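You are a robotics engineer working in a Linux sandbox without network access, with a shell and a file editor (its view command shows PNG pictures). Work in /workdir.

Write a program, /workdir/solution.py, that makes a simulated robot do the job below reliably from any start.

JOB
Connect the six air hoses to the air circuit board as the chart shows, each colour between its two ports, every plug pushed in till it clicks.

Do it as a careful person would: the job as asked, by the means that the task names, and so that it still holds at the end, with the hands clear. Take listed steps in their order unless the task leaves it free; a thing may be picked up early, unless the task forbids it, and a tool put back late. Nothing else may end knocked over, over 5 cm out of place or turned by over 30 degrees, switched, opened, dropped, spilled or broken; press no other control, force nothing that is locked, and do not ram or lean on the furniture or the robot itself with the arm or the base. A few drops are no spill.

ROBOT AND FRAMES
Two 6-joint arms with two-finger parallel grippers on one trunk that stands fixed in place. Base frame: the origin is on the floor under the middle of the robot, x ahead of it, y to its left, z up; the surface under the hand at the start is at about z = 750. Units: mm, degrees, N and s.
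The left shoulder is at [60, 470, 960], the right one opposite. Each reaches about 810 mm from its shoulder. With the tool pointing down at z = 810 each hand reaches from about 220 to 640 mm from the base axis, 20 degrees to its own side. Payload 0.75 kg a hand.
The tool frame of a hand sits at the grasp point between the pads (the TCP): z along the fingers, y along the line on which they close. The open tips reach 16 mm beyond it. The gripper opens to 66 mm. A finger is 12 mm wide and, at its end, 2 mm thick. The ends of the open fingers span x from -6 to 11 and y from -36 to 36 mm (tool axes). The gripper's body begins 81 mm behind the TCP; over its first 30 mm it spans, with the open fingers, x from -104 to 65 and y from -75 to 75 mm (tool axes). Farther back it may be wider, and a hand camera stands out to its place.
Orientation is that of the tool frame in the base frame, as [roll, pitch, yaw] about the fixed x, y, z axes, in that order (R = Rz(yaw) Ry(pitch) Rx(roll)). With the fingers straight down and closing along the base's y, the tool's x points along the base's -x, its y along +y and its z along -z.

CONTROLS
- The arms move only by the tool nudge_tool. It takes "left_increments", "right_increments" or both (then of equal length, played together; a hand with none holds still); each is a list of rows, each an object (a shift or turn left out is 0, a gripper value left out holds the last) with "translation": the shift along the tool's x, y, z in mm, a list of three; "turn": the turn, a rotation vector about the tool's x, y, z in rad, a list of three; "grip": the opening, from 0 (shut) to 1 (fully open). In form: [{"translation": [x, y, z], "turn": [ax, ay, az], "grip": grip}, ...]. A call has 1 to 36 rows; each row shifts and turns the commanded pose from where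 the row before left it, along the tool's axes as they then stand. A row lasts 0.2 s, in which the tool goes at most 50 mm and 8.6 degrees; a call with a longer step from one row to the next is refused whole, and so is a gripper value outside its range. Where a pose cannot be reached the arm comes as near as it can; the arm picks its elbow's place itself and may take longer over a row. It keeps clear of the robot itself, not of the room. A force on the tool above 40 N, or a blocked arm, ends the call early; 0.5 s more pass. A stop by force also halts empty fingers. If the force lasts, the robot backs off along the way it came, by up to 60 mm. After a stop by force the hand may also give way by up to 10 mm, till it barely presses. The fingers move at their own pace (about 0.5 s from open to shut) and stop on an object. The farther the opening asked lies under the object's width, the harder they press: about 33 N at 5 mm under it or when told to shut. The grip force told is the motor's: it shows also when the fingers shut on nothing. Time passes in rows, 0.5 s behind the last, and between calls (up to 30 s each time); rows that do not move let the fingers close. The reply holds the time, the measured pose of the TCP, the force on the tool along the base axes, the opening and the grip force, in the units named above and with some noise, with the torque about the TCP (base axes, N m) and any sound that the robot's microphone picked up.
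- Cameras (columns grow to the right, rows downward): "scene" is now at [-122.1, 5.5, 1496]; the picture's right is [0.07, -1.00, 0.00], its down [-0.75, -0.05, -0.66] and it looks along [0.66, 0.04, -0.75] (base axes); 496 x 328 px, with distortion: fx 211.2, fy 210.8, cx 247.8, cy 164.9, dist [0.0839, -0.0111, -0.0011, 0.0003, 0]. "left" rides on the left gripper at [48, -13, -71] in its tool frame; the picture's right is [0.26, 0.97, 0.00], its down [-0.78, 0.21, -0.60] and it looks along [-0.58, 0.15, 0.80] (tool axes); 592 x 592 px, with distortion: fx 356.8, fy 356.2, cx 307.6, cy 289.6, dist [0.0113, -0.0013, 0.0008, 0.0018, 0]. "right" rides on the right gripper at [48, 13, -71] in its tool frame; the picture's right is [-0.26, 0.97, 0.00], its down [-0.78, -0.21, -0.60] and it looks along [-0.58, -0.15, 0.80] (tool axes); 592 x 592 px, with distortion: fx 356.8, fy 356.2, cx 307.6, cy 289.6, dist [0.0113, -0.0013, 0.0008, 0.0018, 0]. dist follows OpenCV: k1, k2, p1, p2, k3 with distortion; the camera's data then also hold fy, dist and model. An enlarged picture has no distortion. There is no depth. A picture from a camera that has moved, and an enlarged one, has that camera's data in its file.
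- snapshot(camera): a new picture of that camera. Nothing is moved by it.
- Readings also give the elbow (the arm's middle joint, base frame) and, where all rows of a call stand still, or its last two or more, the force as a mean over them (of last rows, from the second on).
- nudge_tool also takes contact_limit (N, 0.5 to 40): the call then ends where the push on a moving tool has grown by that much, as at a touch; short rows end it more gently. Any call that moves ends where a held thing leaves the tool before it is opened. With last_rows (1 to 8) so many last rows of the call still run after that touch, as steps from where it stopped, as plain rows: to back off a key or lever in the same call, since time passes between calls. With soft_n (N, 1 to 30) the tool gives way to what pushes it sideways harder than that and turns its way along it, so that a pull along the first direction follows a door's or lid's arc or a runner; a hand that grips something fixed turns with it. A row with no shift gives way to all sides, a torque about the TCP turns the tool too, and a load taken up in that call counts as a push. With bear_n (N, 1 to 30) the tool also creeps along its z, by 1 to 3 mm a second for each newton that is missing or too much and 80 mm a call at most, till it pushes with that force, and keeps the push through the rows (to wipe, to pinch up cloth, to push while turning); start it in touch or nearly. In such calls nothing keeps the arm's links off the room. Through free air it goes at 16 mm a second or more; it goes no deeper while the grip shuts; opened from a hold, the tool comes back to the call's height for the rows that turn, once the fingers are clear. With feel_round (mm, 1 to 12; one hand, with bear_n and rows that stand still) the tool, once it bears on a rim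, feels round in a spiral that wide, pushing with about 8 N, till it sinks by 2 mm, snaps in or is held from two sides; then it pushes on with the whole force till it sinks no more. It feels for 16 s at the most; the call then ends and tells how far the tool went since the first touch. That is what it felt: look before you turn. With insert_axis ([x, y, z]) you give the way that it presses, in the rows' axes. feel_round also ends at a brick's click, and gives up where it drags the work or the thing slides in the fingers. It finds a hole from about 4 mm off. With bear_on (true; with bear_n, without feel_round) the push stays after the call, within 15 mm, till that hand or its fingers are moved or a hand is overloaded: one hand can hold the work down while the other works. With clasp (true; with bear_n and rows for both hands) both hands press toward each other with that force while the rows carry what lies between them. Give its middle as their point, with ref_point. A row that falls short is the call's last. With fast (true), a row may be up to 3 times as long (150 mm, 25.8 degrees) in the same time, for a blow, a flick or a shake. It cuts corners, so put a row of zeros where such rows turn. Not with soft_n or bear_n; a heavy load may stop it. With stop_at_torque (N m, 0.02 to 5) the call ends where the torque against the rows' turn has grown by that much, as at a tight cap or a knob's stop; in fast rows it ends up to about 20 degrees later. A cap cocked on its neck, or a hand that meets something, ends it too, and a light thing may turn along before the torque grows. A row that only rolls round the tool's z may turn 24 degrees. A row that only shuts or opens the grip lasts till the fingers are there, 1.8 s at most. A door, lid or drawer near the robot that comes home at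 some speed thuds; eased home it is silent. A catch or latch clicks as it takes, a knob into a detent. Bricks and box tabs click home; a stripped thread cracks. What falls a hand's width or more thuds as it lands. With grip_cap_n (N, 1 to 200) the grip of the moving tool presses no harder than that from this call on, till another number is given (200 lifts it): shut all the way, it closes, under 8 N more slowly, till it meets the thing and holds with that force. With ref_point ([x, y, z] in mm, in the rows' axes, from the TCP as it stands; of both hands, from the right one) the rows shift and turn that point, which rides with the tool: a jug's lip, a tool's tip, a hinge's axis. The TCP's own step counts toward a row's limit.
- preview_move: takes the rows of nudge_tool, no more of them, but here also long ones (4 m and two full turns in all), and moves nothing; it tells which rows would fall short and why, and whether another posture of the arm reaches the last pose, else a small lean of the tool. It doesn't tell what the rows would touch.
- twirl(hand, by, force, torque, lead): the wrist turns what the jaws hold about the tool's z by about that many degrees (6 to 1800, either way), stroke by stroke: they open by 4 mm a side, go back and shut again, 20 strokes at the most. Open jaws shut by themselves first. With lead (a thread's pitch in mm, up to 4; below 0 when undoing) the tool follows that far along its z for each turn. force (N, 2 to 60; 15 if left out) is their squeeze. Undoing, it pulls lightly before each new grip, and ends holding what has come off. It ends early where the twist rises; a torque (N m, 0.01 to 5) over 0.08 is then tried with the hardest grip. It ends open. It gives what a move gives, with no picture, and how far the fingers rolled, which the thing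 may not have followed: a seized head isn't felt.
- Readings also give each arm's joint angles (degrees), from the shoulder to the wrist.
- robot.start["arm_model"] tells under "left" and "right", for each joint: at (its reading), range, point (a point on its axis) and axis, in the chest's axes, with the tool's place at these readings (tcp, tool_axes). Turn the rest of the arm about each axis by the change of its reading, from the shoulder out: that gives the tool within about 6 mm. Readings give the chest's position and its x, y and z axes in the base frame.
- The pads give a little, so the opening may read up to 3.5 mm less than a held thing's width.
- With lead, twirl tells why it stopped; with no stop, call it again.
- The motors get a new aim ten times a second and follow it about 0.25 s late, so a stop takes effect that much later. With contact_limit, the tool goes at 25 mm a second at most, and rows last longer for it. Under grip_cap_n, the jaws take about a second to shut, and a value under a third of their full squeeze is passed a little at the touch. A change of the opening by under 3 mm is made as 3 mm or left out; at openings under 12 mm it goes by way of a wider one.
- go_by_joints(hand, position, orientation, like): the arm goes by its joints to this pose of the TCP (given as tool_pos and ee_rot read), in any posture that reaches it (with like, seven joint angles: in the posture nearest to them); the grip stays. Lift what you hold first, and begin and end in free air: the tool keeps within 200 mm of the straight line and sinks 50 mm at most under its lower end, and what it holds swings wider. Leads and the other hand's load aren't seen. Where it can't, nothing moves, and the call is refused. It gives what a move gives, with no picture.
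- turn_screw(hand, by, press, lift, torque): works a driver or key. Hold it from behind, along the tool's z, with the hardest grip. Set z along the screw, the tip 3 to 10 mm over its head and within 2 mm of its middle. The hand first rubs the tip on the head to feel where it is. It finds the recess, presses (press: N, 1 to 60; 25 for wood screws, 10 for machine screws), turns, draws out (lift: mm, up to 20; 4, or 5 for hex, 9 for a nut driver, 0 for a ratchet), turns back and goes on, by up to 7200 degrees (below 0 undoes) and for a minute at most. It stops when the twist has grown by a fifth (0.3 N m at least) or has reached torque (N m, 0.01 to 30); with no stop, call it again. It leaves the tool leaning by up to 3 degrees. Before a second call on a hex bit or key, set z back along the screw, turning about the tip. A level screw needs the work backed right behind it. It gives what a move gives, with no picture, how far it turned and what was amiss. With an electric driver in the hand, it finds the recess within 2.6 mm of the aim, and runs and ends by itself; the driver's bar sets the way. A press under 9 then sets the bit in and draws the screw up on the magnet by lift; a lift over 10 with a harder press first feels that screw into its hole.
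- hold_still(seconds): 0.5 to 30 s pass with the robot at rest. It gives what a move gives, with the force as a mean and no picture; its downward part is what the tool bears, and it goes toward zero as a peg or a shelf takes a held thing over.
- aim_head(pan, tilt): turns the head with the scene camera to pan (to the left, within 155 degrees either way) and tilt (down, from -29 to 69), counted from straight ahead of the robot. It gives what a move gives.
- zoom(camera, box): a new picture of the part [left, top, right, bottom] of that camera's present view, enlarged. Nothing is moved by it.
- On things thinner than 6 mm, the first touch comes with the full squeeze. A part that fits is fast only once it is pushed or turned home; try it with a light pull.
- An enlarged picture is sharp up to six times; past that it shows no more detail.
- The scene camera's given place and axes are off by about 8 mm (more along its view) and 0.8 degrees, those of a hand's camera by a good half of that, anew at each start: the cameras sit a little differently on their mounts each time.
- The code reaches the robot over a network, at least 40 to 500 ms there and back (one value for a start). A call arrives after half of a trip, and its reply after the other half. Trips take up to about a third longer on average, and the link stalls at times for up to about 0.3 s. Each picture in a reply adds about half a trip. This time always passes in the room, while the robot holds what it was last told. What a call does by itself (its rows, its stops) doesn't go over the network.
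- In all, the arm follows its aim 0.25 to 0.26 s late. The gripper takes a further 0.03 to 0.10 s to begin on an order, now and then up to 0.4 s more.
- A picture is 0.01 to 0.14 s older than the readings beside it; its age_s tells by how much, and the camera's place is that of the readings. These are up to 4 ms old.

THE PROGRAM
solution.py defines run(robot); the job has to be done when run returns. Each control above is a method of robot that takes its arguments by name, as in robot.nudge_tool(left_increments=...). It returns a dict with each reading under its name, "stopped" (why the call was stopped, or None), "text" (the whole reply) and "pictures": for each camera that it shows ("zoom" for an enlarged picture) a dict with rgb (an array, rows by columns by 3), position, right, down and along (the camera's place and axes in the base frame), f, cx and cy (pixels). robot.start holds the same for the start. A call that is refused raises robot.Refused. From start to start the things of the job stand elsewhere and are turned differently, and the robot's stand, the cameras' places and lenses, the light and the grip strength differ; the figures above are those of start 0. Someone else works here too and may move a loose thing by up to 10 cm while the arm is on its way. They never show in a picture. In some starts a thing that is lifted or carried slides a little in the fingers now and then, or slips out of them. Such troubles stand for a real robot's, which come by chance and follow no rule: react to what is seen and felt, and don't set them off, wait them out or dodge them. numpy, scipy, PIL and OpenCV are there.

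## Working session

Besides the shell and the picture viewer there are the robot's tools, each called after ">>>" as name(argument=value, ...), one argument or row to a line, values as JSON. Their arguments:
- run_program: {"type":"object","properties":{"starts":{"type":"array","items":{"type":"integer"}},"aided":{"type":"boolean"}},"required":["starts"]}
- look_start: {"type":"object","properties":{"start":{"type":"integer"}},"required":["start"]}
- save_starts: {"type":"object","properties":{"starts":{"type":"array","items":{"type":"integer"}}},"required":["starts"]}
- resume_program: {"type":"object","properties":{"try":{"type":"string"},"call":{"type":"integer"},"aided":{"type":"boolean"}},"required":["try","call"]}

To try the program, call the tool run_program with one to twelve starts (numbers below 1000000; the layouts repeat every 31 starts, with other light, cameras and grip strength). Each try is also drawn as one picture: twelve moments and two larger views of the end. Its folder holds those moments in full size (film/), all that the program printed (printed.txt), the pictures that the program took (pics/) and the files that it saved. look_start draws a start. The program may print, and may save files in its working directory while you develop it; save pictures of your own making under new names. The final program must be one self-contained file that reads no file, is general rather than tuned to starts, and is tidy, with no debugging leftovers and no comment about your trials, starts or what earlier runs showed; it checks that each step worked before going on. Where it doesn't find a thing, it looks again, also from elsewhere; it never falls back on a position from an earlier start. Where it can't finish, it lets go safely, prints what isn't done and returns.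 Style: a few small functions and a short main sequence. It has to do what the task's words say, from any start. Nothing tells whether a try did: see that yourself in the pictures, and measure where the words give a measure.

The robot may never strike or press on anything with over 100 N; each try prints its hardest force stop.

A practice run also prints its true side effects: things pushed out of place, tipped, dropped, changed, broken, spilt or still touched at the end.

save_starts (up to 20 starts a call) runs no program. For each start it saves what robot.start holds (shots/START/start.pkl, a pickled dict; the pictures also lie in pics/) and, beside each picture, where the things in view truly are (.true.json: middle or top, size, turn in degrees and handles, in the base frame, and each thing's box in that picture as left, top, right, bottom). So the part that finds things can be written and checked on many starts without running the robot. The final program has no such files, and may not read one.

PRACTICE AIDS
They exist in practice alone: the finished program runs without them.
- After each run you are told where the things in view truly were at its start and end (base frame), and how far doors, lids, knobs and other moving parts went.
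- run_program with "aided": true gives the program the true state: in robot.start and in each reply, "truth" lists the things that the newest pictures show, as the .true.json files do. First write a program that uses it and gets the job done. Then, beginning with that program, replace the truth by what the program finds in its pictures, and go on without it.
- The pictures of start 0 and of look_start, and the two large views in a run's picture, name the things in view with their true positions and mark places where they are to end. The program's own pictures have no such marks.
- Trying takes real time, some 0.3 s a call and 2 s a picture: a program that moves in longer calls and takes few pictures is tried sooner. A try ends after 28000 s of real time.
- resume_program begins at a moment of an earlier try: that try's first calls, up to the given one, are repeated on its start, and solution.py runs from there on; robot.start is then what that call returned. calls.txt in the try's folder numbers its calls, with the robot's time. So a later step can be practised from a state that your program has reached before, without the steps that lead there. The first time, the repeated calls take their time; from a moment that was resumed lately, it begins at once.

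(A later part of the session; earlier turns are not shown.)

```bash
cd /workdir && cat src/d_arm.py src/e_plug.py
```

```text
# ---------------------------------------------------------------- the arms

TOOL_ON_WRIST = rot("y", -90) @ DOWN
# By how many degrees its aim has to lead each joint when it turns back and forth.
LEADS = np.array([(-0.2, -2.1, -0.55, -0.2, -0.2, -0.2), (0.2, 0.5, 0.5, 0.2, 0.2, 0.2)])
EASY = np.array([(-130, -30, 50, -90, 25, -150), (130, 85, 140, 90, 110, 150)])
MARGIN = np.array([20, 15, 25, 60, 15, 22])            # beyond the easy range of each joint
STIFFNESS = np.array([2.6, 4, 5, 0.8, 1.5, 0.3])       # N m per degree
ERROR_SPREAD = np.array([2, 2, 2, 2, 2, 2, 12, 12, 4, 4, 4, 4, 0.4, 0.4, 0.4])


class Arm:
    """Moves one hand to true poses: it allows for joint friction and for the readings' error."""

    def __init__(self, robot, side):
        self.robot, self.side, self.sign = robot, side, 1 if side == "left" else -1
        model = robot.start["arm_model"][side]
        points = np.array(model["point"] + [model["tcp"]])[[1, 3, 5, 7]]
        self.shoulder = points[0] + robot.start["chest position"]
        self.upper, self.fore, self.hand = norm(np.diff(points, axis=0), axis=1)
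        self.error = np.zeros(15)       # of the six joints, the shoulder's place and the camera's mount
        self.leads, self.snaps = LEADS.copy(), 0
        self.take_readings(robot.start)
        self.command = self.motor_pose(self.q + LEADS.mean(0))
        self.mount = inv(self.read) @ View(robot.start["pictures"][side], np.ones(3)).pose
        self.sightings = []

    def motor_pose(self, q):
        forearm = rot("ZY", (q[0], q[1] + q[2] - 90))
        wrist = self.shoulder + rot("ZY", q[:2])[:, 2] * self.upper + forearm[:, 0] * self.fore
        turn = forearm @ rot("XYX", q[3:]) @ TOOL_ON_WRIST
        return frame(turn, wrist + turn[:, 2] * self.hand)

    def motor_angles(self, pose):
        reach = pose[..., :3, 3] - pose[..., :3, 2] * self.hand - self.shoulder
        x, y, z = np.moveaxis(reach, -1, 0)
        cosine = (x * x + y * y + z * z - self.upper ** 2 - self.fore ** 2) / (2 * self.upper * self.fore)
        elbow = np.arccos(np.clip(cosine, -1, 1))
        lean = np.arctan2(np.hypot(x, y), z) - np.arctan2(self.fore * np.sin(elbow),
                                                          self.upper + self.fore * np.cos(elbow))
        swing, lean, elbow = np.degrees([np.arctan2(y, x), lean, elbow])
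        wrist = inv(rot("ZY", np.stack([swing, lean + elbow - 90], -1))) @ pose[..., :3, :3] @ TOOL_ON_WRIST.T
        return np.concatenate([np.stack([swing, lean, elbow], -1),
                               Rotation.from_matrix(wrist).as_euler("XYX", degrees=True)], -1)

    def true_pose(self, q, error):
        return shift(*error[6:9]) @ self.motor_pose(q + error[:6])

    def angles(self, pose):
        return self.motor_angles(shift(*-self.error[6:9]) @ pose) - self.error[:6]

    @property
    def pose(self):
        return self.true_pose(self.q, self.error)

    def strain(self, pose):
        """Zero where the arm holds this pose with ease, 1 or more where it cannot."""
        q = self.angles(pose)
        return (np.maximum(np.maximum(EASY[0] - q, q - EASY[1]) / MARGIN, 0) ** 2).sum(-1)

    def take_readings(self, reply):
        self.reply, self.joints = reply, reply[self.side + "_joint angles"]
        self.read = frame(rot("xyz", reply[self.side + "_ee_rot"]), reply[self.side + "_tool_pos"])
        self.q = self.motor_angles(self.read)
        self.width = reply[self.side + "_gripper_width"]
        self.snaps += "snap" in reply["text"]

    def rows(self, commands):
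        """The rows that take the commanded pose through these joint angles."""
        rows, poses = [], [self.command, *map(self.motor_pose, commands)]
        for start, goal in itertools.pairwise(poses):
            step = untwist(inv(start) @ goal)
            count = int(max(norm(step[:3]) / 48, norm(step[3:]) / 8.4)) + 1
            for k in range(count):
                along = twist(np.r_[0, 0, 0, step[3:] * k / count])[:3, :3]
                rows.append({"translation": (step[:3] @ along / count).tolist(),
                             "turn": np.radians(step[3:] / count).tolist()})
        return rows

    def send(self, commands, grip=None):
        """Plays these commanded joint angles; tells whether that went without a stop."""
        rows = self.rows(commands)
        if grip is not None:
            rows[0]["grip"] = grip
        for first in range(0, len(rows), 36):
            self.take_readings(self.robot.nudge_tool(**{self.side + "_increments": rows[first:first + 36]}))
            if self.reply["stopped"] or "short" in self.reply["text"]:
                note("STOP", self.side, [l[:150] for l in self.reply["text"].split("\n") if "stopped" in l or "short" in l])
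                self.reset()
                return False
        self.command = self.motor_pose(commands[-1])
        if norm((self.command - self.read)[:3, 3]) > 55:       # so far off, the robot would drop the aim itself
            self.reset()
        return True

    def reset(self):
        """Gives the motors a known aim at the place where the arm is."""
        command = self.motor_pose(self.q + self.leads.mean(0))
        angles = Rotation.from_matrix(command[:3, :3]).as_euler("xyz", degrees=True)
        self.command = self.read
        with contextlib.suppress(self.robot.Refused):
            self.take_readings(self.robot.go_by_joints(hand=self.side, position=command[:3, 3].tolist(),
                                                       orientation=angles.tolist(), like=self.joints))
            self.command = command

    def follow(self, path, grip=None, free=True, extra=0.0):
        """Goes through these joint angles, leading each joint; in free air it learns the leads."""
        forth = np.clip(np.diff([self.q, *path], axis=0) / 0.08 + 0.5, 0, 1)
        done = self.send(path + self.leads[0] * (1 - forth) + self.leads[1] * forth + extra, grip)
        if done and free:
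            learnt = 0.5 * np.array([1 - forth[-1], forth[-1]]) * np.clip(path[-1] - self.q, -1, 1)
            self.leads = np.clip(self.leads + learnt, LEADS - 1.5, LEADS + 1.5)
        return done

    def yielding(self, hold, *force):
        """The angles by which the joints give way when the held plug presses with this force, in its own axes."""
        plug = self.pose @ hold
        shifts = [(inv(plug) @ self.true_pose(self.q + turn, self.error) @ hold)[:len(force), 3]
                  for turn in 0.01 * np.eye(6)]
        return np.dot(shifts, force) / np.radians(0.01) / 1000 / STIFFNESS

    def rest(self, extra=0.0):
        """Holds still, with no joint about to move."""
        return self.send([self.q + self.leads.mean(0) + extra])

    def grip(self, opening):
        self.take_readings(self.robot.nudge_tool(**{self.side + "_increments": [{"grip": opening}]}))

    def move(self, goal, pace=30.0, grip=None, free=True):
        """Takes the TCP along a straight line; the hand spins the way that its wrist allows."""
        start, first, last = self.pose, self.q, self.angles(goal)
        count = int(max(norm(goal[:3, 3] - start[:3, 3]) / pace, abs(last - first)[3:].max() * 4 / pace)) + 1
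        path = []
        for part in np.arange(1, count + 1) / count:
            q = first + (last - first) * part
            between = self.true_pose(q, self.error)
            between[:3, 3] = start[:3, 3] + (goal - start)[:3, 3] * part
            path.append(np.r_[self.angles(between)[:3], q[3:]])
        return self.follow(np.array(path), grip, free)

    def camera(self, q, error):
        return self.true_pose(q, error) @ self.mount @ twist(error[9:])

    def look(self):
        view = View(self.robot.snapshot(camera=self.side)["pictures"][self.side])
        self.told = view.pose
        self.q = self.motor_angles(self.told @ inv(self.mount))
        view.pose = self.camera(self.q, self.error)
        return view

    def look_close(self, view, point, size):
        """An enlarged part of the view that was just taken, round a point."""
        middle = view.project(point)
        box = np.r_[middle - size / 2, middle + size / 2]
        close = View(self.robot.zoom(camera=self.side, box=box.tolist())["pictures"]["zoom"], view.mat)
        close.pose[:3, :3] = view.pose[:3, :3] @ self.told[:3, :3].T @ close.pose[:3, :3]
        close.pose[:3, 3] = view.pose[:3, 3]
        return close

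    def calibrate(self, view, points, pixels, in_hand=False):
        """Fits the arm's errors to all sightings of known points, most closely to this new one, if it fits in."""
        sightings = [*self.sightings, (None if in_hand else self.q, points, pixels)]

        def misses(error):
            found = []
            for q, points, pixels in sightings:
                view.pose = self.mount @ twist(error[9:]) if q is None else self.camera(q, error)
                found.append((view.project(points) - pixels).ravel())
            return np.concatenate([*found[:-1], 3 * found[-1]])
        before = misses(self.error)[-pixels.size:] / 3
        error = least_squares(lambda e: np.r_[misses(e) / 1.5, e / ERROR_SPREAD], self.error).x
        fits = len(points) > 0 and abs(misses(error)).max() < 9
        note("cal", self.side, len(points), abs(before).max(initial=0).round(1), abs(misses(error)).max(initial=0).round(1), fits)
        if fits:
            self.sightings, self.error = sightings, error
        view.pose = self.camera(self.q, self.error)
        return fits


FINGER_END = np.array([(8, 33, 15.3), (-4, 33, 15.3), (-10, 33, -5), (14, 42, -5)])


def finger_corners(view, mount):
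    """The near corners of both open fingertips: points in the tool's frame, pixels, and how well they show."""
    view.pose, found = mount, []
    for outline in (FINGER_END, FINGER_END * (1, -1, 1)):
        pixels = view.project(outline)
        wedge = cv2.fillPoly(np.ones((51, 51), np.float32), [np.int32((pixels - pixels[0] + 25) * 16)], 0, shift=4)
        blue = view.at(pixels[0] + grid(np.arange(-75, 76), np.arange(-75, 76), 0)[..., 1::-1])[..., 2]
        _, score, _, at = cv2.minMaxLoc(cv2.matchTemplate(blue.clip(0.45, 0.75), wedge, cv2.TM_CCOEFF_NORMED))
        found.append((outline[0], pixels[0] + at - 50, score))
    return map(np.array, zip(*found))


# ---------------------------------------------------------------- the plugs
# A plug's frame: origin at its tip, x along it toward the tip.

PAINT = {"black": (0.52, 0.4, 0.34), "yellow": (2.29, 1.56, 0.38), "blue": (0.53, 0.73, 1.16),
         "green": (0.62, 1.06, 0.54), "red": (1.75, 0.41, 0.37), "orange": (2.14, 0.9, 0.31),
         "brass": (1.05, 0.68, 0.3), "white": (2.3, 1.8, 1.45), "mat": (1.0, 1.0, 1.0), "shade": (0.5, 0.5, 0.5)}
COLOURS = list(PAINT)[:6]
PLUG_RADIUS = 6.0


def shares(rgb):
    """How far each pixel looks like each of the paints, from 0 to 1."""
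    def looks(colour):
        return np.concatenate([chroma(colour), 0.09 * np.log(colour.sum(-1, keepdims=True) + 0.01)], -1)
    seen = looks(rgb)
    likes = np.stack([np.exp(-((seen - paint) ** 2).sum(-1) / 0.07 ** 2)
                      for paint in looks(np.array(list(PAINT.values()), np.float32))], -1)
    return np.minimum(1.3 * likes / (likes.sum(-1, keepdims=True) + 0.01), 1)


def facing(poses, view):
    """These plug poses, rolled so that their z points toward the camera."""
    poses = np.array(poses)
    side = np.cross(view.pose[:3, 3] - poses[..., :3, 3], poses[..., :3, 0])
    poses[..., :3, 1] = side / norm(side, axis=-1, keepdims=True)
    poses[..., :3, 2] = np.cross(poses[..., :3, 0], poses[..., :3, 1])
    return poses


def patch(xs, ys, radius=0.0):
    points = grid(xs, ys, 0.0).reshape(-1, 3)
    points[:, 2] = np.sqrt(np.maximum(radius ** 2 - points[:, 1] ** 2, 0))
    return points


def arcs(x, radius, first, last, count):
    """Points round a plug on both sides, at angles counted from the side that faces the camera."""
    angles = np.radians(np.outer((1, -1), np.linspace(first, last, count)).ravel())
    return np.c_[np.full(2 * count, x), radius * np.sin(angles), radius * np.cos(angles)]


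# Patches on and beside a plug, each rated by its shares of the plug's colour, brass and mat, plus a constant.
PLUG_LOOKS = ((patch(np.arange(-37, -19, 3.4), (-4.8, -2.4, 0, 2.4, 4.8), 6), (1, 0, 0, 0)),
              (patch(np.arange(-37, -19, 3.4), (-9, -7.2, 7.2, 9)), (-1.3, 0, 0, 1)),
              (patch((-18, -15.5, -13), (-4.5, -2, 2, 4.5), 6), (-0.1, 1, 0, 0.1)),
              (patch((-49, -45, -41), (-1, 1), 2), (0.6, 0, 0, 0.4)),
              (patch((-48, -44), (-6.5, -5, 5, 6.5)), (-0.8, -0.3, 0, 1)),
              (patch((-9, -6, -3), (-5, -3.5, 0, 3.5, 5)), (-0.6, -0.8, 0, 1)),
              (patch((-40, -25, -10, 5), (-18, -13, 13, 18)), (0, 0, 0.9, 0.1)))
HELD_LOOKS = ((patch(np.arange(-37, -19, 3.4), (-3.5, 0, 3.5), 6), (1, 0, 0, 0)),
              (arcs(-38.5, 5.2, 80, 150, 5), (1, 0, 0, 0)),
              (arcs(-38, 7.2, 110, 150, 5), (-0.9, 0, 0, 1)),
              (patch((-46, -44), (-1.5, 1.5), 2.9), (0.7, 0, 0, 0.3)),
              (patch((-47, -45), (-5, -4, 4, 5)), (-0.7, 0, 0, 1)),
              (patch((-22, -20.5), (-3, 0, 3), 6), (0.7, 0, 0, 0.3)),
              (patch((-17.5, -15.5, -13.5), (-3, 0, 3), 6), (-0.25, 0.7, 0, 0.3)))


def plug_scores(view, colour, poses, looks=PLUG_LOOKS):
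    """How well a plug of this colour at each of the poses explains the picture, up to 1."""
    layers = np.dstack([view.shares[..., [COLOURS.index(colour), 6]], view.shares[..., 8:].sum(-1).clip(0, 1)])
    poses, scores = facing(poses, view), 1
    for points, weights in looks:
        pixels = view.project(points @ poses[:, :3, :3].transpose(0, 2, 1) + poses[:, None, :3, 3])
        seen = cv2.remap(layers, pixels.astype(np.float32), None, cv2.INTER_LINEAR).mean(1)
        scores = scores * np.maximum(seen @ weights[:3] + weights[3], 0.01)
    return scores


def climb(score, pose, steps, rounds):
    """Tries all combinations of these shifts and turns about a plug's middle, in ever finer steps."""
    for _ in range(rounds):
        moves = np.array(list(itertools.product(*[(-2 * s, -s, 0, s, 2 * s) if s else (0,) for s in steps])))
        poses = pose @ shift(-23) @ twist(moves) @ shift(23)
        scores = score(poses)
        pose, steps = poses[scores.argmax()], np.divide(steps, 2)
    return pose, scores.max()


def find_plugs(view, colour, xs, ys):
    """The plugs of this colour that lie on the table within these bounds, with their scores."""
    plane = grid(np.arange(*xs, 2.0), np.arange(*ys, 2.0), TABLE_Z + PLUG_RADIUS)
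    own = cv2.remap(view.shares[..., COLOURS.index(colour)], view.project(plane).astype(np.float32), None, 1)
    thick = cv2.GaussianBlur(own, (0, 0), 2) - cv2.GaussianBlur(own, (0, 0), 6)
    turns = np.array([frame(rot("z", yaw)) @ shift(x) for yaw in range(0, 360, 12) for x in (24, 29, 34)])
    found = []
    for middle in plane[(thick > 0.25) & (thick == cv2.dilate(thick, np.ones((7, 7))))]:
        poses = shift(*middle) @ turns
        pose = poses[plug_scores(view, colour, poses).argmax()]
        found.append(climb(lambda tried: plug_scores(view, colour, tried), pose, (2, 1.5, 0, 0, 0, 6), 3))
    return [(pose, score) for pose, score in found if score > 0.1]


def plug_outline():
    """Points on the edges of a plug that is seen from behind, and the directions of these edges."""
    rings = np.vstack([arcs(-37.4, 6, 95, 145, 9), arcs(-19, 6, 4, 68, 9), arcs(-12, 6, 4, 68, 9)])
    sides = np.vstack([patch(np.linspace(-36, -20, 8), (-6, 6))]
                      + [patch([x], (-r, r)) for x, r in ((-45.5, 2.98), (-44.5, 3.15), (-43.5, 3.32))])
    return np.vstack([rings, sides]), np.vstack([np.cross((1, 0, 0), rings) / 6, 0 * sides + (1, 0, 0)])


def trace_edges(view, pose, spread):
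    """Moves a plug's pose, by about `spread` at most, till its outline lies on the picture's edges."""
    points, tangents = plug_outline()
    scale = view.focal[0] / norm(apply(pose, (-25, 0, 0)) - view.pose[:3, 3])
    change = np.zeros(6)

    def outline(x, nudge=0.0):
        return view.project(apply(facing(pose @ shift(-27) @ twist(x) @ shift(27), view), points + nudge * tangents))
    for reach in (1.5, 1.0, 0.6):
        pixels = outline(change)
        normals = (outline(change, 0.1) - pixels)[:, ::-1] * (1, -1)
        normals *= scale / norm(normals, axis=1, keepdims=True)
        offsets = np.arange(-reach, reach + 0.01, 0.05)
        seen = cv2.GaussianBlur(view.at(pixels[:, None] + offsets[:, None] * normals[:, None]), (9, 1), 2)
        slopes = norm(np.gradient(seen, axis=1), axis=-1) / (norm(seen, axis=-1).mean(1, keepdims=True) + 0.3)
        best = (slopes * np.exp(-0.5 * (offsets / reach) ** 2)).argmax(1)
        trust = np.clip(slopes[range(len(best)), best] / 0.03, 0, 1) * (abs(offsets[best]) < reach - 0.1)

        def misses(x):
            return trust * (((outline(x) - pixels) * normals).sum(1) / scale ** 2 - offsets[best])
        change = solve(misses, change, spread, reach / 5)
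    return pose @ shift(-27) @ twist(change) @ shift(27), np.mean((abs(misses(change)) < 0.15) & (trust > 0.5))
```

```bash
cd /workdir && cat src/f_table.py src/g_plan.py
```

```text
# ---------------------------------------------------------------- the table

def park(arm):
    arm.move(frame(DOWN, (330, 400 * arm.sign, 1100)), pace=45)


def enlarge(robot, scene, points):
    pixels = scene.project(points.reshape(-1, 3))
    box = [*pixels.min(0).tolist(), *pixels.max(0).tolist()]
    return View(robot.zoom(camera="scene", box=box)["pictures"]["zoom"], scene.mat)


def survey(robot):
    """The scene camera's view and six enlarged parts of it that cover the mat, the farther ones last."""
    scene = View(robot.snapshot(camera="scene")["pictures"]["scene"])
    return scene, [enlarge(robot, scene, grid((x - 130, x + 130), (y - 180, y + 180), TABLE_Z + PLUG_RADIUS))
                   for x in (290, 490) for y in (320, 0, -320)]


def read_chart(robot, scene, board):
    """Each colour's two ports, from the lines that run down from the ports' names on the chart; or None."""
    plane = grid(0, np.arange(330, -330, -1.0), np.arange(130, 290, 2.0))
    plane[..., 0] = 130 + 0.55 * plane[..., 2]
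    plane = apply(board, plane)
    seen = cv2.blur(enlarge(robot, scene, plane).colours(plane), (7, 2)) + 0.01
    ink = 1 - seen / np.minimum(np.roll(seen, 7, axis=0), np.roll(seen, -7, axis=0))
    combs = np.int32(np.arange(230, 430)[:, None, None] - np.outer(np.arange(0.6, 0.86, 0.004), PORT_Y)).reshape(-1, 12)
    scores = np.sqrt(ink.max(-1).clip(0))[combs].prod(1)
    comb, row = np.unravel_index(scores.argmax(), scores.shape)
    lines = ink[combs[comb], row]
    paints = np.repeat([1 - np.divide(PAINT[colour], PAINT["white"]) for colour in COLOURS], 2, axis=0)
    likeness = paints @ lines.T / np.outer(norm(paints, axis=1), norm(lines, axis=1))
    slots, ports = linear_sum_assignment(-likeness)
    note("chart", lines.max(1).min().round(2), likeness[slots, ports].min().round(3), np.sort(ports.reshape(6, 2)).ravel())
    if lines.max(1).min() > 0.2 and likeness[slots, ports].min() > 0.9:
        return dict(zip(COLOURS, ports.reshape(6, 2).tolist()))


def find_board(robot):
    """The board's pose and the chart, looked for with the head at several angles if need be."""
    for pan, tilt in ((0, 52), (0, 46), (8, 50), (-8, 50)):
        robot.aim_head(pan=pan, tilt=tilt)
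        scene, views = survey(robot)
        board = fit_board(views[3:], match_blocks(scene, shift(550, 0, TABLE_Z + PORT_HEIGHT), 150)[0])
        note("board", board[:3, 3], heading(board), len(empty_ports(views, board)))
        if len(empty_ports(views, board)) >= 8 and (chart := read_chart(robot, scene, board)):
            return board, chart
    return None, None


def empty_ports(views, board):
    return {int(norm(mouth - PORTS, axis=1).argmin()) for view in views[3:] for mouth in find_mouths(view, board, 6)
            if norm(mouth - PORTS, axis=1).min() < 6}


def loose_plugs(views, colours, board):
    """The plugs of these colours that lie before the board: colour, pose and score."""
    return [(colour, pose, score) for colour in colours for view in views
            for pose, score in find_plugs(view, colour, (150, 620), (-520, 520))
            if score > 0.15 and (inv(board) @ pose @ shift(-23))[0, 3] < -8]


def search_by_hand(arms):
    """Views of the mat from both hands, also of the strip that the robot hides from its head."""
    views = []
    for arm in arms:
        for x, y in ((390, 330), (390, 110), (250, 60), (250, 220), (250, 380)):
            arm.move(frame(DOWN, (x, y * arm.sign, 900)), pace=45, grip=1)
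            views.append(arm.look())
        park(arm)
    return views


def calibrate_at_board(arm, board):
    """Learns an arm's errors from four views of the ports and of its own fingertips."""
    sign, pictures = arm.sign, []
    for place, turn in (((-190, 100 * sign, 100), (30, 0, 0)), ((-130, 170 * sign, 120), (15, 0, 0)),
                        ((-100, 40 * sign, 50), (35, -20 * sign, 0)), ((-80, 220 * sign, 45), (25, 0, -20 * sign))):
        arm.move(board @ frame(tool_turn(*turn), place), grip=1)
        view = arm.look()
        pictures.append(view.rgb)
        if arm.sightings:
            arm.calibrate(view, *sight_ports(view, board, 19))
        elif 4 <= len(mouths := find_mouths(view, board, 70)) <= 12:
            ports = name_mouths(view, board, mouths)
            arm.calibrate(view, apply(board, PORTS[ports]), view.project(apply(board, mouths)))
    view.rgb = np.max(pictures, axis=0)
    points, pixels, scores = finger_corners(view, arm.mount)
    note("fingers", scores * 100)
    arm.calibrate(view, points[scores > 0.6], pixels[scores > 0.6], in_hand=True)
    note(arm.error)
    park(arm)
    return len(arm.sightings) >= 3


# ---------------------------------------------------------------- the plan

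ROLLS = np.array([0, -10, 10, -20, 20, -30, 30])
LEANS = frame(rot("x", ROLLS[:, None]))
HAND_POINTS = np.array([(x, side * y, z) for side in (1, -1) for x, y, z in
                        ((2, 20, 10), (2, 30, -25), (2, 47, -70), (20, 75, -81), (-20, 75, -81),
                         (65, 30, -81), (55, 28, -58), (-104, 25, -81))])
LOOSE_DEPTH = 7.0       # of a plug that is in its port but has not clicked
Step = collections.namedtuple("Step", "cost arm colour plug lean hold port goal aside")


def hold_for(tilt):
    """A plug's pose in a hand that has taken it by its body, tipped by `tilt`, the fingertips on the table."""
    hand = frame(tool_turn(tilt))
    hand[2, 3] = -PLUG_RADIUS - apply(hand, (8, 0, 15.3))[2]
    pad = apply(hand, (2, 0, 0))
    hand[0, 3] = -27 - pad[0] - pad[2] * np.tan(np.radians(tilt))
    return inv(hand)


def obstacles(arm, hand, board, seated):
    """Boxes, as pose and half sizes, round the robot's base plate, the board and the plugs in it."""
    misread = (hand - arm.motor_pose(arm.angles(hand)))[0, 3]
    return [(shift(max(misread, arm.error[6]), 0, 800), (184, 600, 50)), (board @ shift(80), (85, 295, 27)),
            (board @ shift(80, 205), (70, 95, 82)),
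            *((board @ shift(-20, PORT_Y[port]), (28, 9, 9)) for port in seated)]


def hardship(arm, plugs, hold, boxes):
    """The cost of holding a plug at these poses, for the arm's joints and for what stands in the hand's way."""
    hands = plugs @ inv(hold)
    points = HAND_POINTS @ hands[:, :3, :3].transpose(0, 2, 1) + hands[:, None, :3, 3]
    depths = [(half - abs(apply(inv(pose), points))).min(-1).max(-1) for pose, half in boxes]
    return 10 * arm.strain(hands) + (np.max(depths, axis=0).clip(0) / 5) ** 2


def best_lean(arm, plug, hold, boxes):
    costs = hardship(arm, plug @ LEANS, hold, boxes) + abs(ROLLS) / 20
    return costs.min(), LEANS[costs.argmin()]


def steps_for(arms, board, seated, colour, plug, port, other):
    """The ways to bring a plug to its port, or to lay it down before it so that an arm can."""
    side = np.sign(PORT_Y[port] - PORT_Y[other])
    mouth = board @ shift(*PORTS[port])
    aside = mouth @ frame(rot("z", 75 * side), (-120, 30 * side, PLUG_RADIUS - PORT_HEIGHT))
    for arm, tilt in itertools.product(arms, (15, 25, 35)):
        hold = hold_for(tilt)
        boxes = obstacles(arm, plug @ inv(hold), board, seated)
        cost, lean = best_lean(arm, plug, hold, boxes)
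        cost += abs(tilt - 25) / 20
        swing, *_, spin = arm.angles(plug @ inv(hold)) - arm.angles(mouth @ inv(hold))
        if other in seated:
            cost += 50 * (side * (swing - spin) < -60)       # that turn would put a loop in the hose
        else:
            later, _ = best_lean(arms[int(side < 0)], board @ shift(*PORTS[other]), hold_for(25), boxes)
            cost += 4 + min(later, 3) + 3 * (side * heading(plug) < 0) + (board - plug)[0, 3] / 60
        at_port, port_lean = best_lean(arm, mouth, hold, boxes)
        yield Step(cost + at_port, arm, colour, plug, lean, hold, port, mouth @ port_lean, aside)
        if norm((plug - aside)[:3, 3]) > 30 or abs(wrap(heading(plug) - heading(aside))) > 25:
            yield Step(cost + 8 + best_lean(arm, aside, hold, boxes)[0], arm, colour, plug, lean, hold, port, None, aside)


def plan(arms, board, chart, seated, plugs, failed):
    """The easiest next step for these plugs, if there is one; what has failed before is put off."""
    steps = [step._replace(cost=step.cost - 3 * score + sum(repetition(step, earlier) for earlier in failed))
             for colour, plug, score in plugs for port, other in itertools.permutations(chart[colour])
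             if port not in seated for step in steps_for(arms, board, seated, colour, plug, port, other)]
    return min((step for step in steps if step.cost < 45), key=lambda step: step.cost, default=None)


def repetition(step, earlier):
    same_plug = step.colour == earlier.colour and norm((step.plug - earlier.plug)[:3, 3]) < 20
    return same_plug * (3 + 2 * (step.arm is earlier.arm and np.allclose(step.lean, earlier.lean)))
```

```bash
cd /workdir && cat src/h_act.py src/i_job.py dev/dbg.py dev/mk.sh
```

```text
# ---------------------------------------------------------------- taking and plugging in

OPENING = 0.36
PECKS = [(0, 0), *(2.2 * rot("z", angle)[:2, 0] for angle in (90, 330, 210, 30, 150, 270))]
WIGGLES = ((0, 0), (0, 0), (0, 0.8), (0.8, 0), (-0.8, 0), (0, -0.8), (0, 0.8), (0, 0))


def holding(arm):
    return 8.5 < arm.width < 13.5


def creep(arm, goal):
    return arm.move(goal, pace=15 if norm((goal - arm.pose)[:3, 3]) > 8 else 1.5)


def over(step, plug, height, back=0.0):
    """The hand's pose at this height over its grasp of a plug."""
    return plug @ step.lean @ shift(-back, 0, height) @ inv(step.hold)


def sight_plug(step):
    """The pose of a step's plug on the mat as the hand's camera sees it from close by, or None."""
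    arm, plug = step.arm, step.plug
    for _ in range(3):
        arm.move(over(step, plug, 50))
        x, y, _ = apply(plug, (-23, 0, 0))
        found = find_plugs(arm.look(), step.colour, (x - 70, x + 70), (y - 70, y + 70))
        note("look", *[(untwist(inv(plug) @ p)[[0, 1, 5]], int(100 * s)) for p, s in found])
        expected, (plug, _) = plug, max(found, key=lambda candidate: candidate[1], default=(None, 0))
        if plug is None or arm.strain(over(step, plug, 0)) > 1:
            return None
        if norm((plug - expected)[:3, 3]) < 20:
            return plug


def pick(step):
    """Takes a step's plug from the mat and lifts it; tells whether it is held."""
    arm, plug = step.arm, sight_plug(step)
    if plug is None or not all(creep(arm, over(step, plug, height)) for height in (30, 22, 14)):
        return False
    for height in range(6, -15, -4):
        arm.move(over(step, plug, height), pace=3, free=False)
        if (arm.pose - over(step, plug, height))[2, 3] > 3:
            break
    note("down", height, (inv(over(step, plug, 0) @ step.hold) @ arm.pose @ step.hold)[:3, 3], arm.reply[arm.side + "_force"])
    arm.move(shift(z=-2.5) @ arm.pose, free=False)
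    arm.grip(0)
    note("width", arm.width)
    if holding(arm):
        arm.move(over(step, plug, 30), pace=15)
        arm.move(over(step, plug, 75, 8))
    return holding(arm)


def withdraw(arm, hold, line):
    """Draws the held plug straight out of its port."""
    for force in (6, 12, 16, 20):
        if (inv(line) @ arm.pose @ hold)[0, 3] > 0:
            press(arm, hold, line, -2, -force)
    arm.move(line @ shift(-22) @ inv(hold), pace=8, free=False)


def take_from_port(step):
    """Takes a plug that is in its port but hasn't clicked, and draws it out; tells whether it is held."""
    arm = step.arm
    for height in (40, 25, 15, 7, 0):
        creep(arm, over(step, step.plug, height))
    arm.grip(0)
    note("from port", arm.width)
    if holding(arm):
        withdraw(arm, step.hold, step.plug @ shift(-LOOSE_DEPTH) @ step.lean)
    return holding(arm)


def measure_hold(arm, view, colour, hold):
    """The plug's pose in the hand, or None where it doesn't show or can't be plugged in as it is held."""
    close = arm.look_close(view, apply(arm.pose @ hold, (-27, 0, 0)), 190)
    close.pose = inv(arm.pose) @ close.pose
    spread = np.array([5, 2, 5, 1, 10, 5])
    rough, score = climb(lambda tried: plug_scores(close, colour, tried, HELD_LOOKS), hold, (2, 0.7, 1.5, 0, 3, 0), 3)
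    found, _ = max((trace_edges(close, start, spread) for start in (hold, rough)), key=lambda fit: fit[1])
    found, agreement = trace_edges(close, found, spread)
    note("held", untwist(inv(hold) @ found)[[0, 1, 2, 4, 5]], round(score, 2), round(agreement, 2), pic=(close, found))
    return found if agreement > 0.33 and inv(found)[0, 3] < -22 else None


def press(arm, hold, line, advance, force):
    """Moves the held plug on along a line, with this force behind it."""
    depth = (inv(line) @ arm.pose @ hold)[0, 3]
    arm.follow([arm.angles(line @ shift(depth + advance) @ inv(hold))], free=False, extra=arm.yielding(hold, force))


def enter(arm, hold, line):
    """Brings the tip up to the mouth along this line and presses lightly; tells whether it went in."""
    for gap in (19, 14, 10, 6.5, 4):
        creep(arm, line @ shift(-gap) @ inv(hold))
    trace = [(inv(line) @ arm.pose @ hold)[:3, 3]]
    for force in (0, 2, 4, 6, 8, 10, 10):
        depth, *across = (inv(line) @ arm.pose @ hold)[:3, 3]
        press(arm, hold, line @ shift(0, *np.multiply(across, depth > 0.5)), 1.5, force)
        trace.append((inv(line) @ arm.pose @ hold)[:3, 3])
    note("enter", trace[0], trace[3], trace[-1])
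    return (inv(line) @ arm.pose @ hold)[0, 3] > 2


def push_home(arm, hold):
    """Pushes ever harder, easing the plug straight in between, till it clicks; tells whether it is fast."""
    line, snaps, trace = arm.pose @ hold, arm.snaps, []
    for force, wiggle in zip((16, 18, 20, 22, 24, 26, 28, 31), WIGGLES):
        arm.rest(arm.yielding(hold, force, 0, 1))
        trace.append("%d:%.1f,%.1f" % (force, *(inv(line) @ arm.pose @ hold)[:3:2, 3]))
        if arm.snaps > snaps or (inv(line) @ arm.pose @ hold)[0, 3] > 9:
            break
        press(arm, hold, line @ shift(0, *wiggle), 0.5, 8)
    arm.rest()
    home = arm.pose @ hold
    arm.rest(arm.yielding(hold, -6))
    note("push", *trace, arm.snaps - snaps, "pull", (inv(home) @ arm.pose @ hold)[0, 3].round(1))
    fast = arm.snaps > snaps and (inv(home) @ arm.pose @ hold)[0, 3] > -2
    if fast:
        arm.rest(arm.yielding(hold, 12))
        arm.rest()
    return fast


def plug_in(step, board):
    """Sights the port and the held plug from close by and plugs it in; tells whether it is home."""
    arm, hold = step.arm, step.hold
    for pecks in (PECKS[:2], PECKS[:4], PECKS[:1] + PECKS[4:]):
        turn = (step.goal @ inv(hold))[:3, :3]
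        arm.move(frame(turn, step.goal[:3, 3] - turn @ (0, -22 * arm.sign, 70)))
        view = arm.look()
        arm.calibrate(view, *sight_ports(view, board, 8))
        if not holding(arm) or (hold := measure_hold(arm, view, step.colour, hold)) is None:
            return False
        arm.move(step.goal @ shift(-27, 0, 20) @ inv(hold))
        for across in pecks:
            line = shift(z=0.6) @ step.goal @ shift(0, *across)
            entered = holding(arm) and enter(arm, hold, line)
            if entered and push_home(arm, hold):
                return True
            withdraw(arm, hold, line)
            if entered or not holding(arm):
                break
    return False


def lay_down(step):
    """Lays the held plug on the mat before its port."""
    for height in (70, 3):
        step.arm.move(shift(z=height) @ step.aside @ inv(step.hold), pace=20, free=False)


def let_go(arm):
    arm.grip(OPENING)
    arm.move(arm.pose @ shift(z=-25), pace=15, free=False)
    arm.move(shift(z=80) @ arm.pose)
    park(arm)


def carry_out(step, board):
    """Takes a plug to its port, or else lays it down; tells whether it is home."""
    step.arm.move(shift(z=80) @ over(step, step.plug, 50), pace=45, grip=OPENING)
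    take = take_from_port if step.plug[2, 3] > TABLE_Z + PORT_HEIGHT / 2 else pick
    home = take(step) and step.goal is not None and plug_in(step, board)
    if holding(step.arm) and not home:
        lay_down(step)
    let_go(step.arm)
    return home


# ---------------------------------------------------------------- the job

def next_step(robot, arms, board, chart, seated, failed):
    """Looks at the table, strikes off ports that show empty and plans a step; None where none is left or found."""
    views = survey(robot)[1]
    empty = empty_ports(views, board)
    seated -= empty
    colours = [colour for colour, ports in chart.items() if not seated >= set(ports)]
    unsure = {step.port for step in failed} - seated - empty
    plugs = [(colour, board @ shift(LOOSE_DEPTH, PORT_Y[port]), 0.0)
             for colour in colours for port in chart[colour] if port in unsure]
    plugs += loose_plugs(views, colours, board)
    step = plan(arms, board, chart, seated, plugs, failed)
    if colours and (step is None or step.cost > 15):
        note("search", step and step.cost)
        plugs += loose_plugs(search_by_hand(arms), colours, board)
        step = plan(arms, board, chart, seated, plugs, failed)
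    note_step(robot, step, plugs, arms, board, seated, failed)
    return step


def run(robot):
    arms = [Arm(robot, side) for side in ("left", "right")]
    for arm in arms:
        park(arm)
        arm.reset()
    board, chart = find_board(robot)
    if board is None or not all(calibrate_at_board(arm, board) or calibrate_at_board(arm, board) for arm in arms):
        print("Not done: no hose is connected, as the board or its chart could not be made out.")
        return
    seated, failed = set(), []
    while len(failed) < 12 and (step := next_step(robot, arms, board, chart, seated, failed)):
        if carry_out(step, board):
            seated.add(step.port)
        else:
            failed.append(step)
    left = [name for port, name in enumerate(PORT_NAMES) if port not in seated]
    print("Not done: no plug has clicked in " + ", ".join(left) if left else "All six hoses are connected.")


# ---- development aids
import pickle, time
np.set_printoptions(precision=1, suppress=True, linewidth=200)
LOG = open('notes.txt', 'w')
COUNT, CALL = [0], [0]
def note(*a, pic=None):
    print('  #%d' % CALL[0], *a, file=LOG, flush=True)
    if pic:
        v, pose = pic; COUNT[0] += 1
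        im = np.clip(v.rgb*v.mat-6, 0, 255).astype('u1')[..., ::-1].copy()
        pickle.dump((im, v.mat, v.pose, v.focal, v.centre, pose), open('held%02d.pkl' % COUNT[0], 'wb'))
        for x in v.project(apply(facing(pose, v), np.vstack([plug_outline()[0], arcs(-1, 2.7, 0, 180, 12)]))):
            cv2.circle(im, tuple(int(u*4) for u in x), 8, (255, 0, 255), -1, shift=2)
        cv2.imwrite('held%02d.jpg' % COUNT[0], im[::-1, ::-1])
def note_step(robot, s, plugs, arms, board, seated, failed):
    if s is None: print('NO STEP', [(c, p[:2, 3], heading(p), sc) for c, p, sc in plugs], file=LOG, flush=True); return
    roll = lambda m: round(np.degrees(np.arctan2(m[2, 1], m[2, 2])))
    t = max(a.reply['time_s'] for a in arms)
    print('STEP #%d t=%.0f' % (CALL[0], t), s.colour, PORT_NAMES[s.port], s.arm.side, 'cost %.1f' % s.cost, (s.plug@shift(-23))[:2, 3], round(heading(s.plug)),
          'tilt', round(np.degrees(np.arcsin(s.hold[2, 0]))), 'roll', roll(s.lean), 'RELAY' if s.goal is None else roll(inv(board)@s.goal), 'seated', len(seated), 'failed', len(failed), file=LOG, flush=True)
import glob, json, os
RESUME = None
class Spy:
    """Logs all calls; with RESUME = (run, call) the first calls are answered from that run's log."""
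    def __init__(self, robot):
        self.robot, self.Refused, self.start, self.n, self.old = robot, robot.Refused, robot.start, 0, []
        self.file = open('spy.pkl', 'wb')
        if RESUME:
            self.old = load_spy(RESUME[0])[:RESUME[1] + 1]; self.start = self.restore(self.old[0][2])
        self.record('start', {}, self.start)
    def restore(self, r):
        return dict(r, pictures={k: dict(p, rgb=cv2.imdecode(p['rgb'], 1)) for k, p in r.get('pictures', {}).items()})
    def record(self, name, kw, r):
        if r is not None:
            r = dict(r, pictures={k: dict(p, rgb=cv2.imencode('.png', p['rgb'], [cv2.IMWRITE_PNG_COMPRESSION, 1])[1]) for k, p in r.get('pictures', {}).items()})
        pickle.dump((name, kw, r), self.file); self.file.flush()
    def __getattr__(self, name):
        def call(**kw):
            self.n += 1; CALL[0] = self.n
            if self.n < len(self.old):
                assert self.old[self.n][0] == name, (self.n, name, self.old[self.n][0])
                pickle.dump(self.old[self.n], self.file)
                if self.old[self.n][2] is None: raise self.Refused('old')
                return self.restore(self.old[self.n][2])
            try: r = getattr(self.robot, name)(**kw)
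            except self.Refused as e:
                self.record(name, kw, None); note('REFUSED', name, str(e)[:200]); raise
            self.record(name, kw, r)
            for l in r['text'].split('\n'):
                if l.startswith('heard'): note(l)
            return r
        return call
def load_spy(run):
    out = []
    with open(glob.glob('/workdir/runs/%03d_*/spy.pkl' % run)[0], 'rb') as f:
        while True:
            try: out.append(pickle.load(f))
            except EOFError: return out
main = run
def run(robot): main(Spy(robot))
_follow = Arm.follow
FOLLOW = open('follow.pkl', 'wb')
def follow(self, path, grip=None, free=True, extra=0.0):
    q0, leads = self.q, self.leads.copy()
    r = _follow(self, path, grip, free, extra)
    pickle.dump((CALL[0], self.side, q0, np.array(path), leads, free, extra, self.motor_angles(self.command), self.q, r), FOLLOW); FOLLOW.flush()
    return r
Arm.follow = follow
#!/bin/bash
# mk.sh [experiment]: build solution.py from src (and an experiment that overrides run)
cd /workdir; cat src/*.py > solution.py; cp solution.py dev/lib.py
for f in "$@"; do cat $f >> solution.py; done
python3 -m py_compile solution.py
```

```bash
cd /workdir && dev/mk.sh dev/dbg.py && df -h /workdir | tail -1 && du -sh runs
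```

```text
/dev/vda        252G  2.5G   79G   4% /
946M	runs
```

>>> run_program(
  starts=[0,1,2,28],
  aided=true,
)

```text
start 0: the program ran to its end; ended at 743 s after 669 calls; force stops 0; side effects: none; picture: runs/037_start0/film.png
truly, at the start (base frame, mm): green air hose middle [339.0, 123.0, 753.0]; green hose plug middle [293.0, 235.0, 756.0], turned -159.0 degrees; green hose plug middle [384.0, 11.0, 756.0], turned 26.0 degrees; orange air hose middle [302.0, -140.0, 753.0]; orange hose plug middle [318.0, -20.0, 756.0], turned -17.0 degrees; orange hose plug middle [284.0, -260.0, 756.0], turned 176.0 degrees; red air hose middle [299.0, 7.0, 753.0]; red hose plug middle [359.0, 151.0, 756.0], turned -120.0 degrees; red hose plug middle [247.0, -140.0, 756.0], turned 94.0 degrees; black air hose middle [458.0, 238.0, 754.0]; black hose plug middle [410.0, 350.0, 756.0], turned -159.0 degrees; black hose plug middle [510.0, 130.0, 756.0], turned -62.0 degrees; blue air hose middle [406.0, 38.0, 753.0]; blue hose plug middle [410.0, 219.0, 756.0], turned 178.0 degrees; blue hose plug middle [403.0, -143.0, 756.0], turned 177.0 degrees; yellow air hose middle [478.0, 117.0, 753.0]
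truly, at the end (base frame, mm): green air hose middle [479.0, 20.0, 781.0]; green hose plug middle [540.0, 60.0, 791.0], turned -62.0 degrees; orange air hose middle [476.0, -149.0, 784.0]; orange hose plug middle [540.0, -118.0, 791.0], turned -76.0 degrees; orange hose plug middle [547.0, -174.0, 792.0], turned -86.0 degrees; red air hose middle [519.0, -172.0, 797.0]; red hose plug middle [547.0, -216.0, 792.0], turned -90.0 degrees; black air hose middle [479.0, 267.0, 789.0]; black hose plug middle [547.0, 296.0, 792.0], turned 89.0 degrees; black hose plug middle [547.0, 241.0, 792.0], turned 91.0 degrees; blue air hose middle [462.0, 58.0, 777.0]; yellow air hose middle [474.0, 155.0, 777.0]; red sample lipstick middle [368.0, -389.0, 789.0], turned -90.0 degrees; green sample lipstick middle [340.0, -445.0, 789.0], turned -90.0 degrees; yellow sample lipstick middle [396.0, -445.0, 789.0], turned -90.0 degrees; purple sample lipstick middle [424.0, -389.0, 789.0], turned -90.0 degrees
Not done: no plug has clicked in OUT, B

start 1: the program ran to its end; ended at 946 s after 925 calls; force stops 4, the hardest at 40 N; side effects: none; picture: runs/037_start1/film.png
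truly, at the start (base frame, mm): green air hose middle [247.0, 45.0, 753.0]; green hose plug middle [244.0, 166.0, 756.0], turned -172.0 degrees; green hose plug middle [250.0, -76.0, 756.0], turned -119.0 degrees; orange air hose middle [428.0, -240.0, 753.0]; orange hose plug middle [371.0, -133.0, 756.0], turned -161.0 degrees; orange hose plug middle [481.0, -348.0, 756.0], turned -163.0 degrees; red air hose middle [369.0, -42.0, 753.0]; red hose plug middle [383.0, 114.0, 756.0], turned 176.0 degrees; red hose plug middle [361.0, -197.0, 756.0], turned -2.0 degrees; black air hose middle [353.0, 86.0, 753.0]; black hose plug middle [387.0, 202.0, 756.0], turned 170.0 degrees; black hose plug middle [318.0, -30.0, 756.0], turned -90.0 degrees; blue air hose middle [434.0, -110.0, 754.0]; blue hose plug middle [445.0, 70.0, 756.0], turned 174.0 degrees; blue hose plug middle [407.0, -289.0, 756.0], turned -103.0 degrees; yellow air hose middle [475.0, 99.0, 753.0]
truly, at the end (base frame, mm): green air hose middle [479.0, -66.0, 788.0]; orange air hose middle [498.0, -218.0, 778.0]; orange hose plug middle [547.0, -219.0, 792.0], turned -89.0 degrees; orange hose plug middle [547.0, -273.0, 792.0], turned -125.0 degrees; red air hose middle [501.0, -220.0, 781.0]; red hose plug middle [547.0, -177.0, 793.0], turned 125.0 degrees; red hose plug middle [540.0, -315.0, 791.0], turned -109.0 degrees; black air hose middle [480.0, 163.0, 786.0]; black hose plug middle [547.0, 196.0, 792.0], turned 61.0 degrees; blue air hose middle [499.0, -78.0, 780.0]; blue hose plug middle [547.0, -136.0, 792.0], turned 131.0 degrees; yellow air hose middle [472.0, 49.0, 779.0]; red sample lipstick middle [368.0, -489.0, 789.0], turned -90.0 degrees; tall black liner middle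 [464.0, 423.0, 781.0], turned -90.0 degrees; purple sample lipstick middle [424.0, -489.0, 789.0], turned -90.0 degrees; tall black liner middle [464.0, 475.0, 781.0], turned -90.0 degrees
Not done: no plug has clicked in DOWN

start 2: the program ran to its end; ended at 692 s after 677 calls; force stops 0; side effects: none; picture: runs/037_start2/film.png
truly, at the start (base frame, mm): green air hose middle [219.0, 4.0, 753.0]; green hose plug middle [227.0, 125.0, 756.0], turned -178.0 degrees; orange air hose middle [345.0, -284.0, 753.0]; orange hose plug middle [343.0, -163.0, 756.0], turned -10.0 degrees; orange hose plug middle [346.0, -405.0, 756.0], turned -175.0 degrees; red air hose middle [313.0, -96.0, 753.0]; red hose plug middle [293.0, 59.0, 756.0], turned -176.0 degrees; red hose plug middle [332.0, -251.0, 756.0], turned 151.0 degrees; black air hose middle [456.0, 129.0, 754.0]; black hose plug middle [455.0, 250.0, 756.0], turned 0.0 degrees; black hose plug middle [456.0, 8.0, 756.0], turned -90.0 degrees; blue air hose middle [398.0, -151.0, 753.0]; blue hose plug middle [361.0, 26.0, 756.0], turned -169.0 degrees; blue hose plug middle [436.0, -328.0, 756.0], turned -169.0 degrees; yellow air hose middle [449.0, 24.0, 753.0]; yellow hose plug middle [468.0, 163.0, 756.0], turned -8.0 degrees
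truly, at the end (base frame, mm): green air hose middle [429.0, -118.0, 787.0]; green hose plug middle [497.0, -144.0, 792.0], turned -97.0 degrees; green hose plug middle [497.0, -89.0, 792.0], turned -19.0 degrees; orange air hose middle [428.0, -299.0, 789.0]; orange hose plug middle [497.0, -269.0, 793.0], turned -137.0 degrees; orange hose plug middle [497.0, -324.0, 792.0], turned 15.0 degrees; red air hose middle [417.0, -301.0, 785.0]; red hose plug middle [497.0, -228.0, 792.0], turned -91.0 degrees; red hose plug middle [497.0, -366.0, 792.0], turned 7.0 degrees; black air hose middle [439.0, 98.0, 786.0]; black hose plug middle [497.0, 146.0, 792.0], turned -172.0 degrees; black hose plug middle [497.0, 91.0, 792.0], turned -90.0 degrees; blue air hose middle [415.0, -95.0, 776.0]; blue hose plug middle [496.0, 8.0, 792.0], turned -92.0 degrees; blue hose plug middle [497.0, -185.0, 792.0], turned -74.0 degrees; yellow air hose middle [425.0, 9.0, 777.0]
All six hoses are connected.

start 28: the program ran to its end; ended at 976 s after 862 calls; force stops 0; side effects: none; picture: runs/037_start28/film.png
truly, at the start (base frame, mm): green air hose middle [243.0, 253.0, 753.0]; green hose plug middle [200.0, 366.0, 756.0], turned -153.0 degrees; green hose plug middle [285.0, 139.0, 756.0], turned -100.0 degrees; orange air hose middle [205.0, -170.0, 753.0]; orange hose plug middle [217.0, -49.0, 756.0], turned -16.0 degrees; orange hose plug middle [192.0, -290.0, 756.0], turned 178.0 degrees; red air hose middle [310.0, -155.0, 753.0]; red hose plug middle [293.0, 0.0, 756.0], turned -177.0 degrees; red hose plug middle [327.0, -310.0, 756.0], turned 163.0 degrees; black air hose middle [344.0, 150.0, 753.0]; black hose plug middle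 [335.0, 271.0, 756.0], turned -169.0 degrees; black hose plug middle [354.0, 30.0, 756.0], turned -115.0 degrees; blue air hose middle [480.0, -7.0, 753.0]; blue hose plug middle [489.0, 174.0, 756.0], turned 176.0 degrees; blue hose plug middle [471.0, -188.0, 756.0], turned 176.0 degrees; yellow air hose middle [408.0, 147.0, 753.0]
truly, at the end (base frame, mm): green air hose middle [429.0, -17.0, 787.0]; green hose plug middle [497.0, 11.0, 792.0], turned 90.0 degrees; green hose plug middle [497.0, -43.0, 792.0], turned 85.0 degrees; orange air hose middle [381.0, -188.0, 770.0]; orange hose plug middle [497.0, -169.0, 792.0], turned -98.0 degrees; orange hose plug middle [267.0, -224.0, 756.0], turned 110.0 degrees; red air hose middle [424.0, -191.0, 773.0]; red hose plug middle [497.0, -127.0, 792.0], turned -86.0 degrees; red hose plug middle [497.0, -266.0, 792.0], turned -89.0 degrees; black air hose middle [430.0, 213.0, 788.0]; black hose plug middle [497.0, 246.0, 792.0], turned -79.0 degrees; black hose plug middle [497.0, 192.0, 792.0], turned -71.0 degrees; blue air hose middle [451.0, -20.0, 770.0]; blue hose plug middle [497.0, 108.0, 792.0], turned -90.0 degrees; blue hose plug middle [497.0, -85.0, 792.0], turned -8.0 degrees; yellow air hose middle [428.0, 100.0, 786.0]
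Not done: no plug has clicked in UP
```

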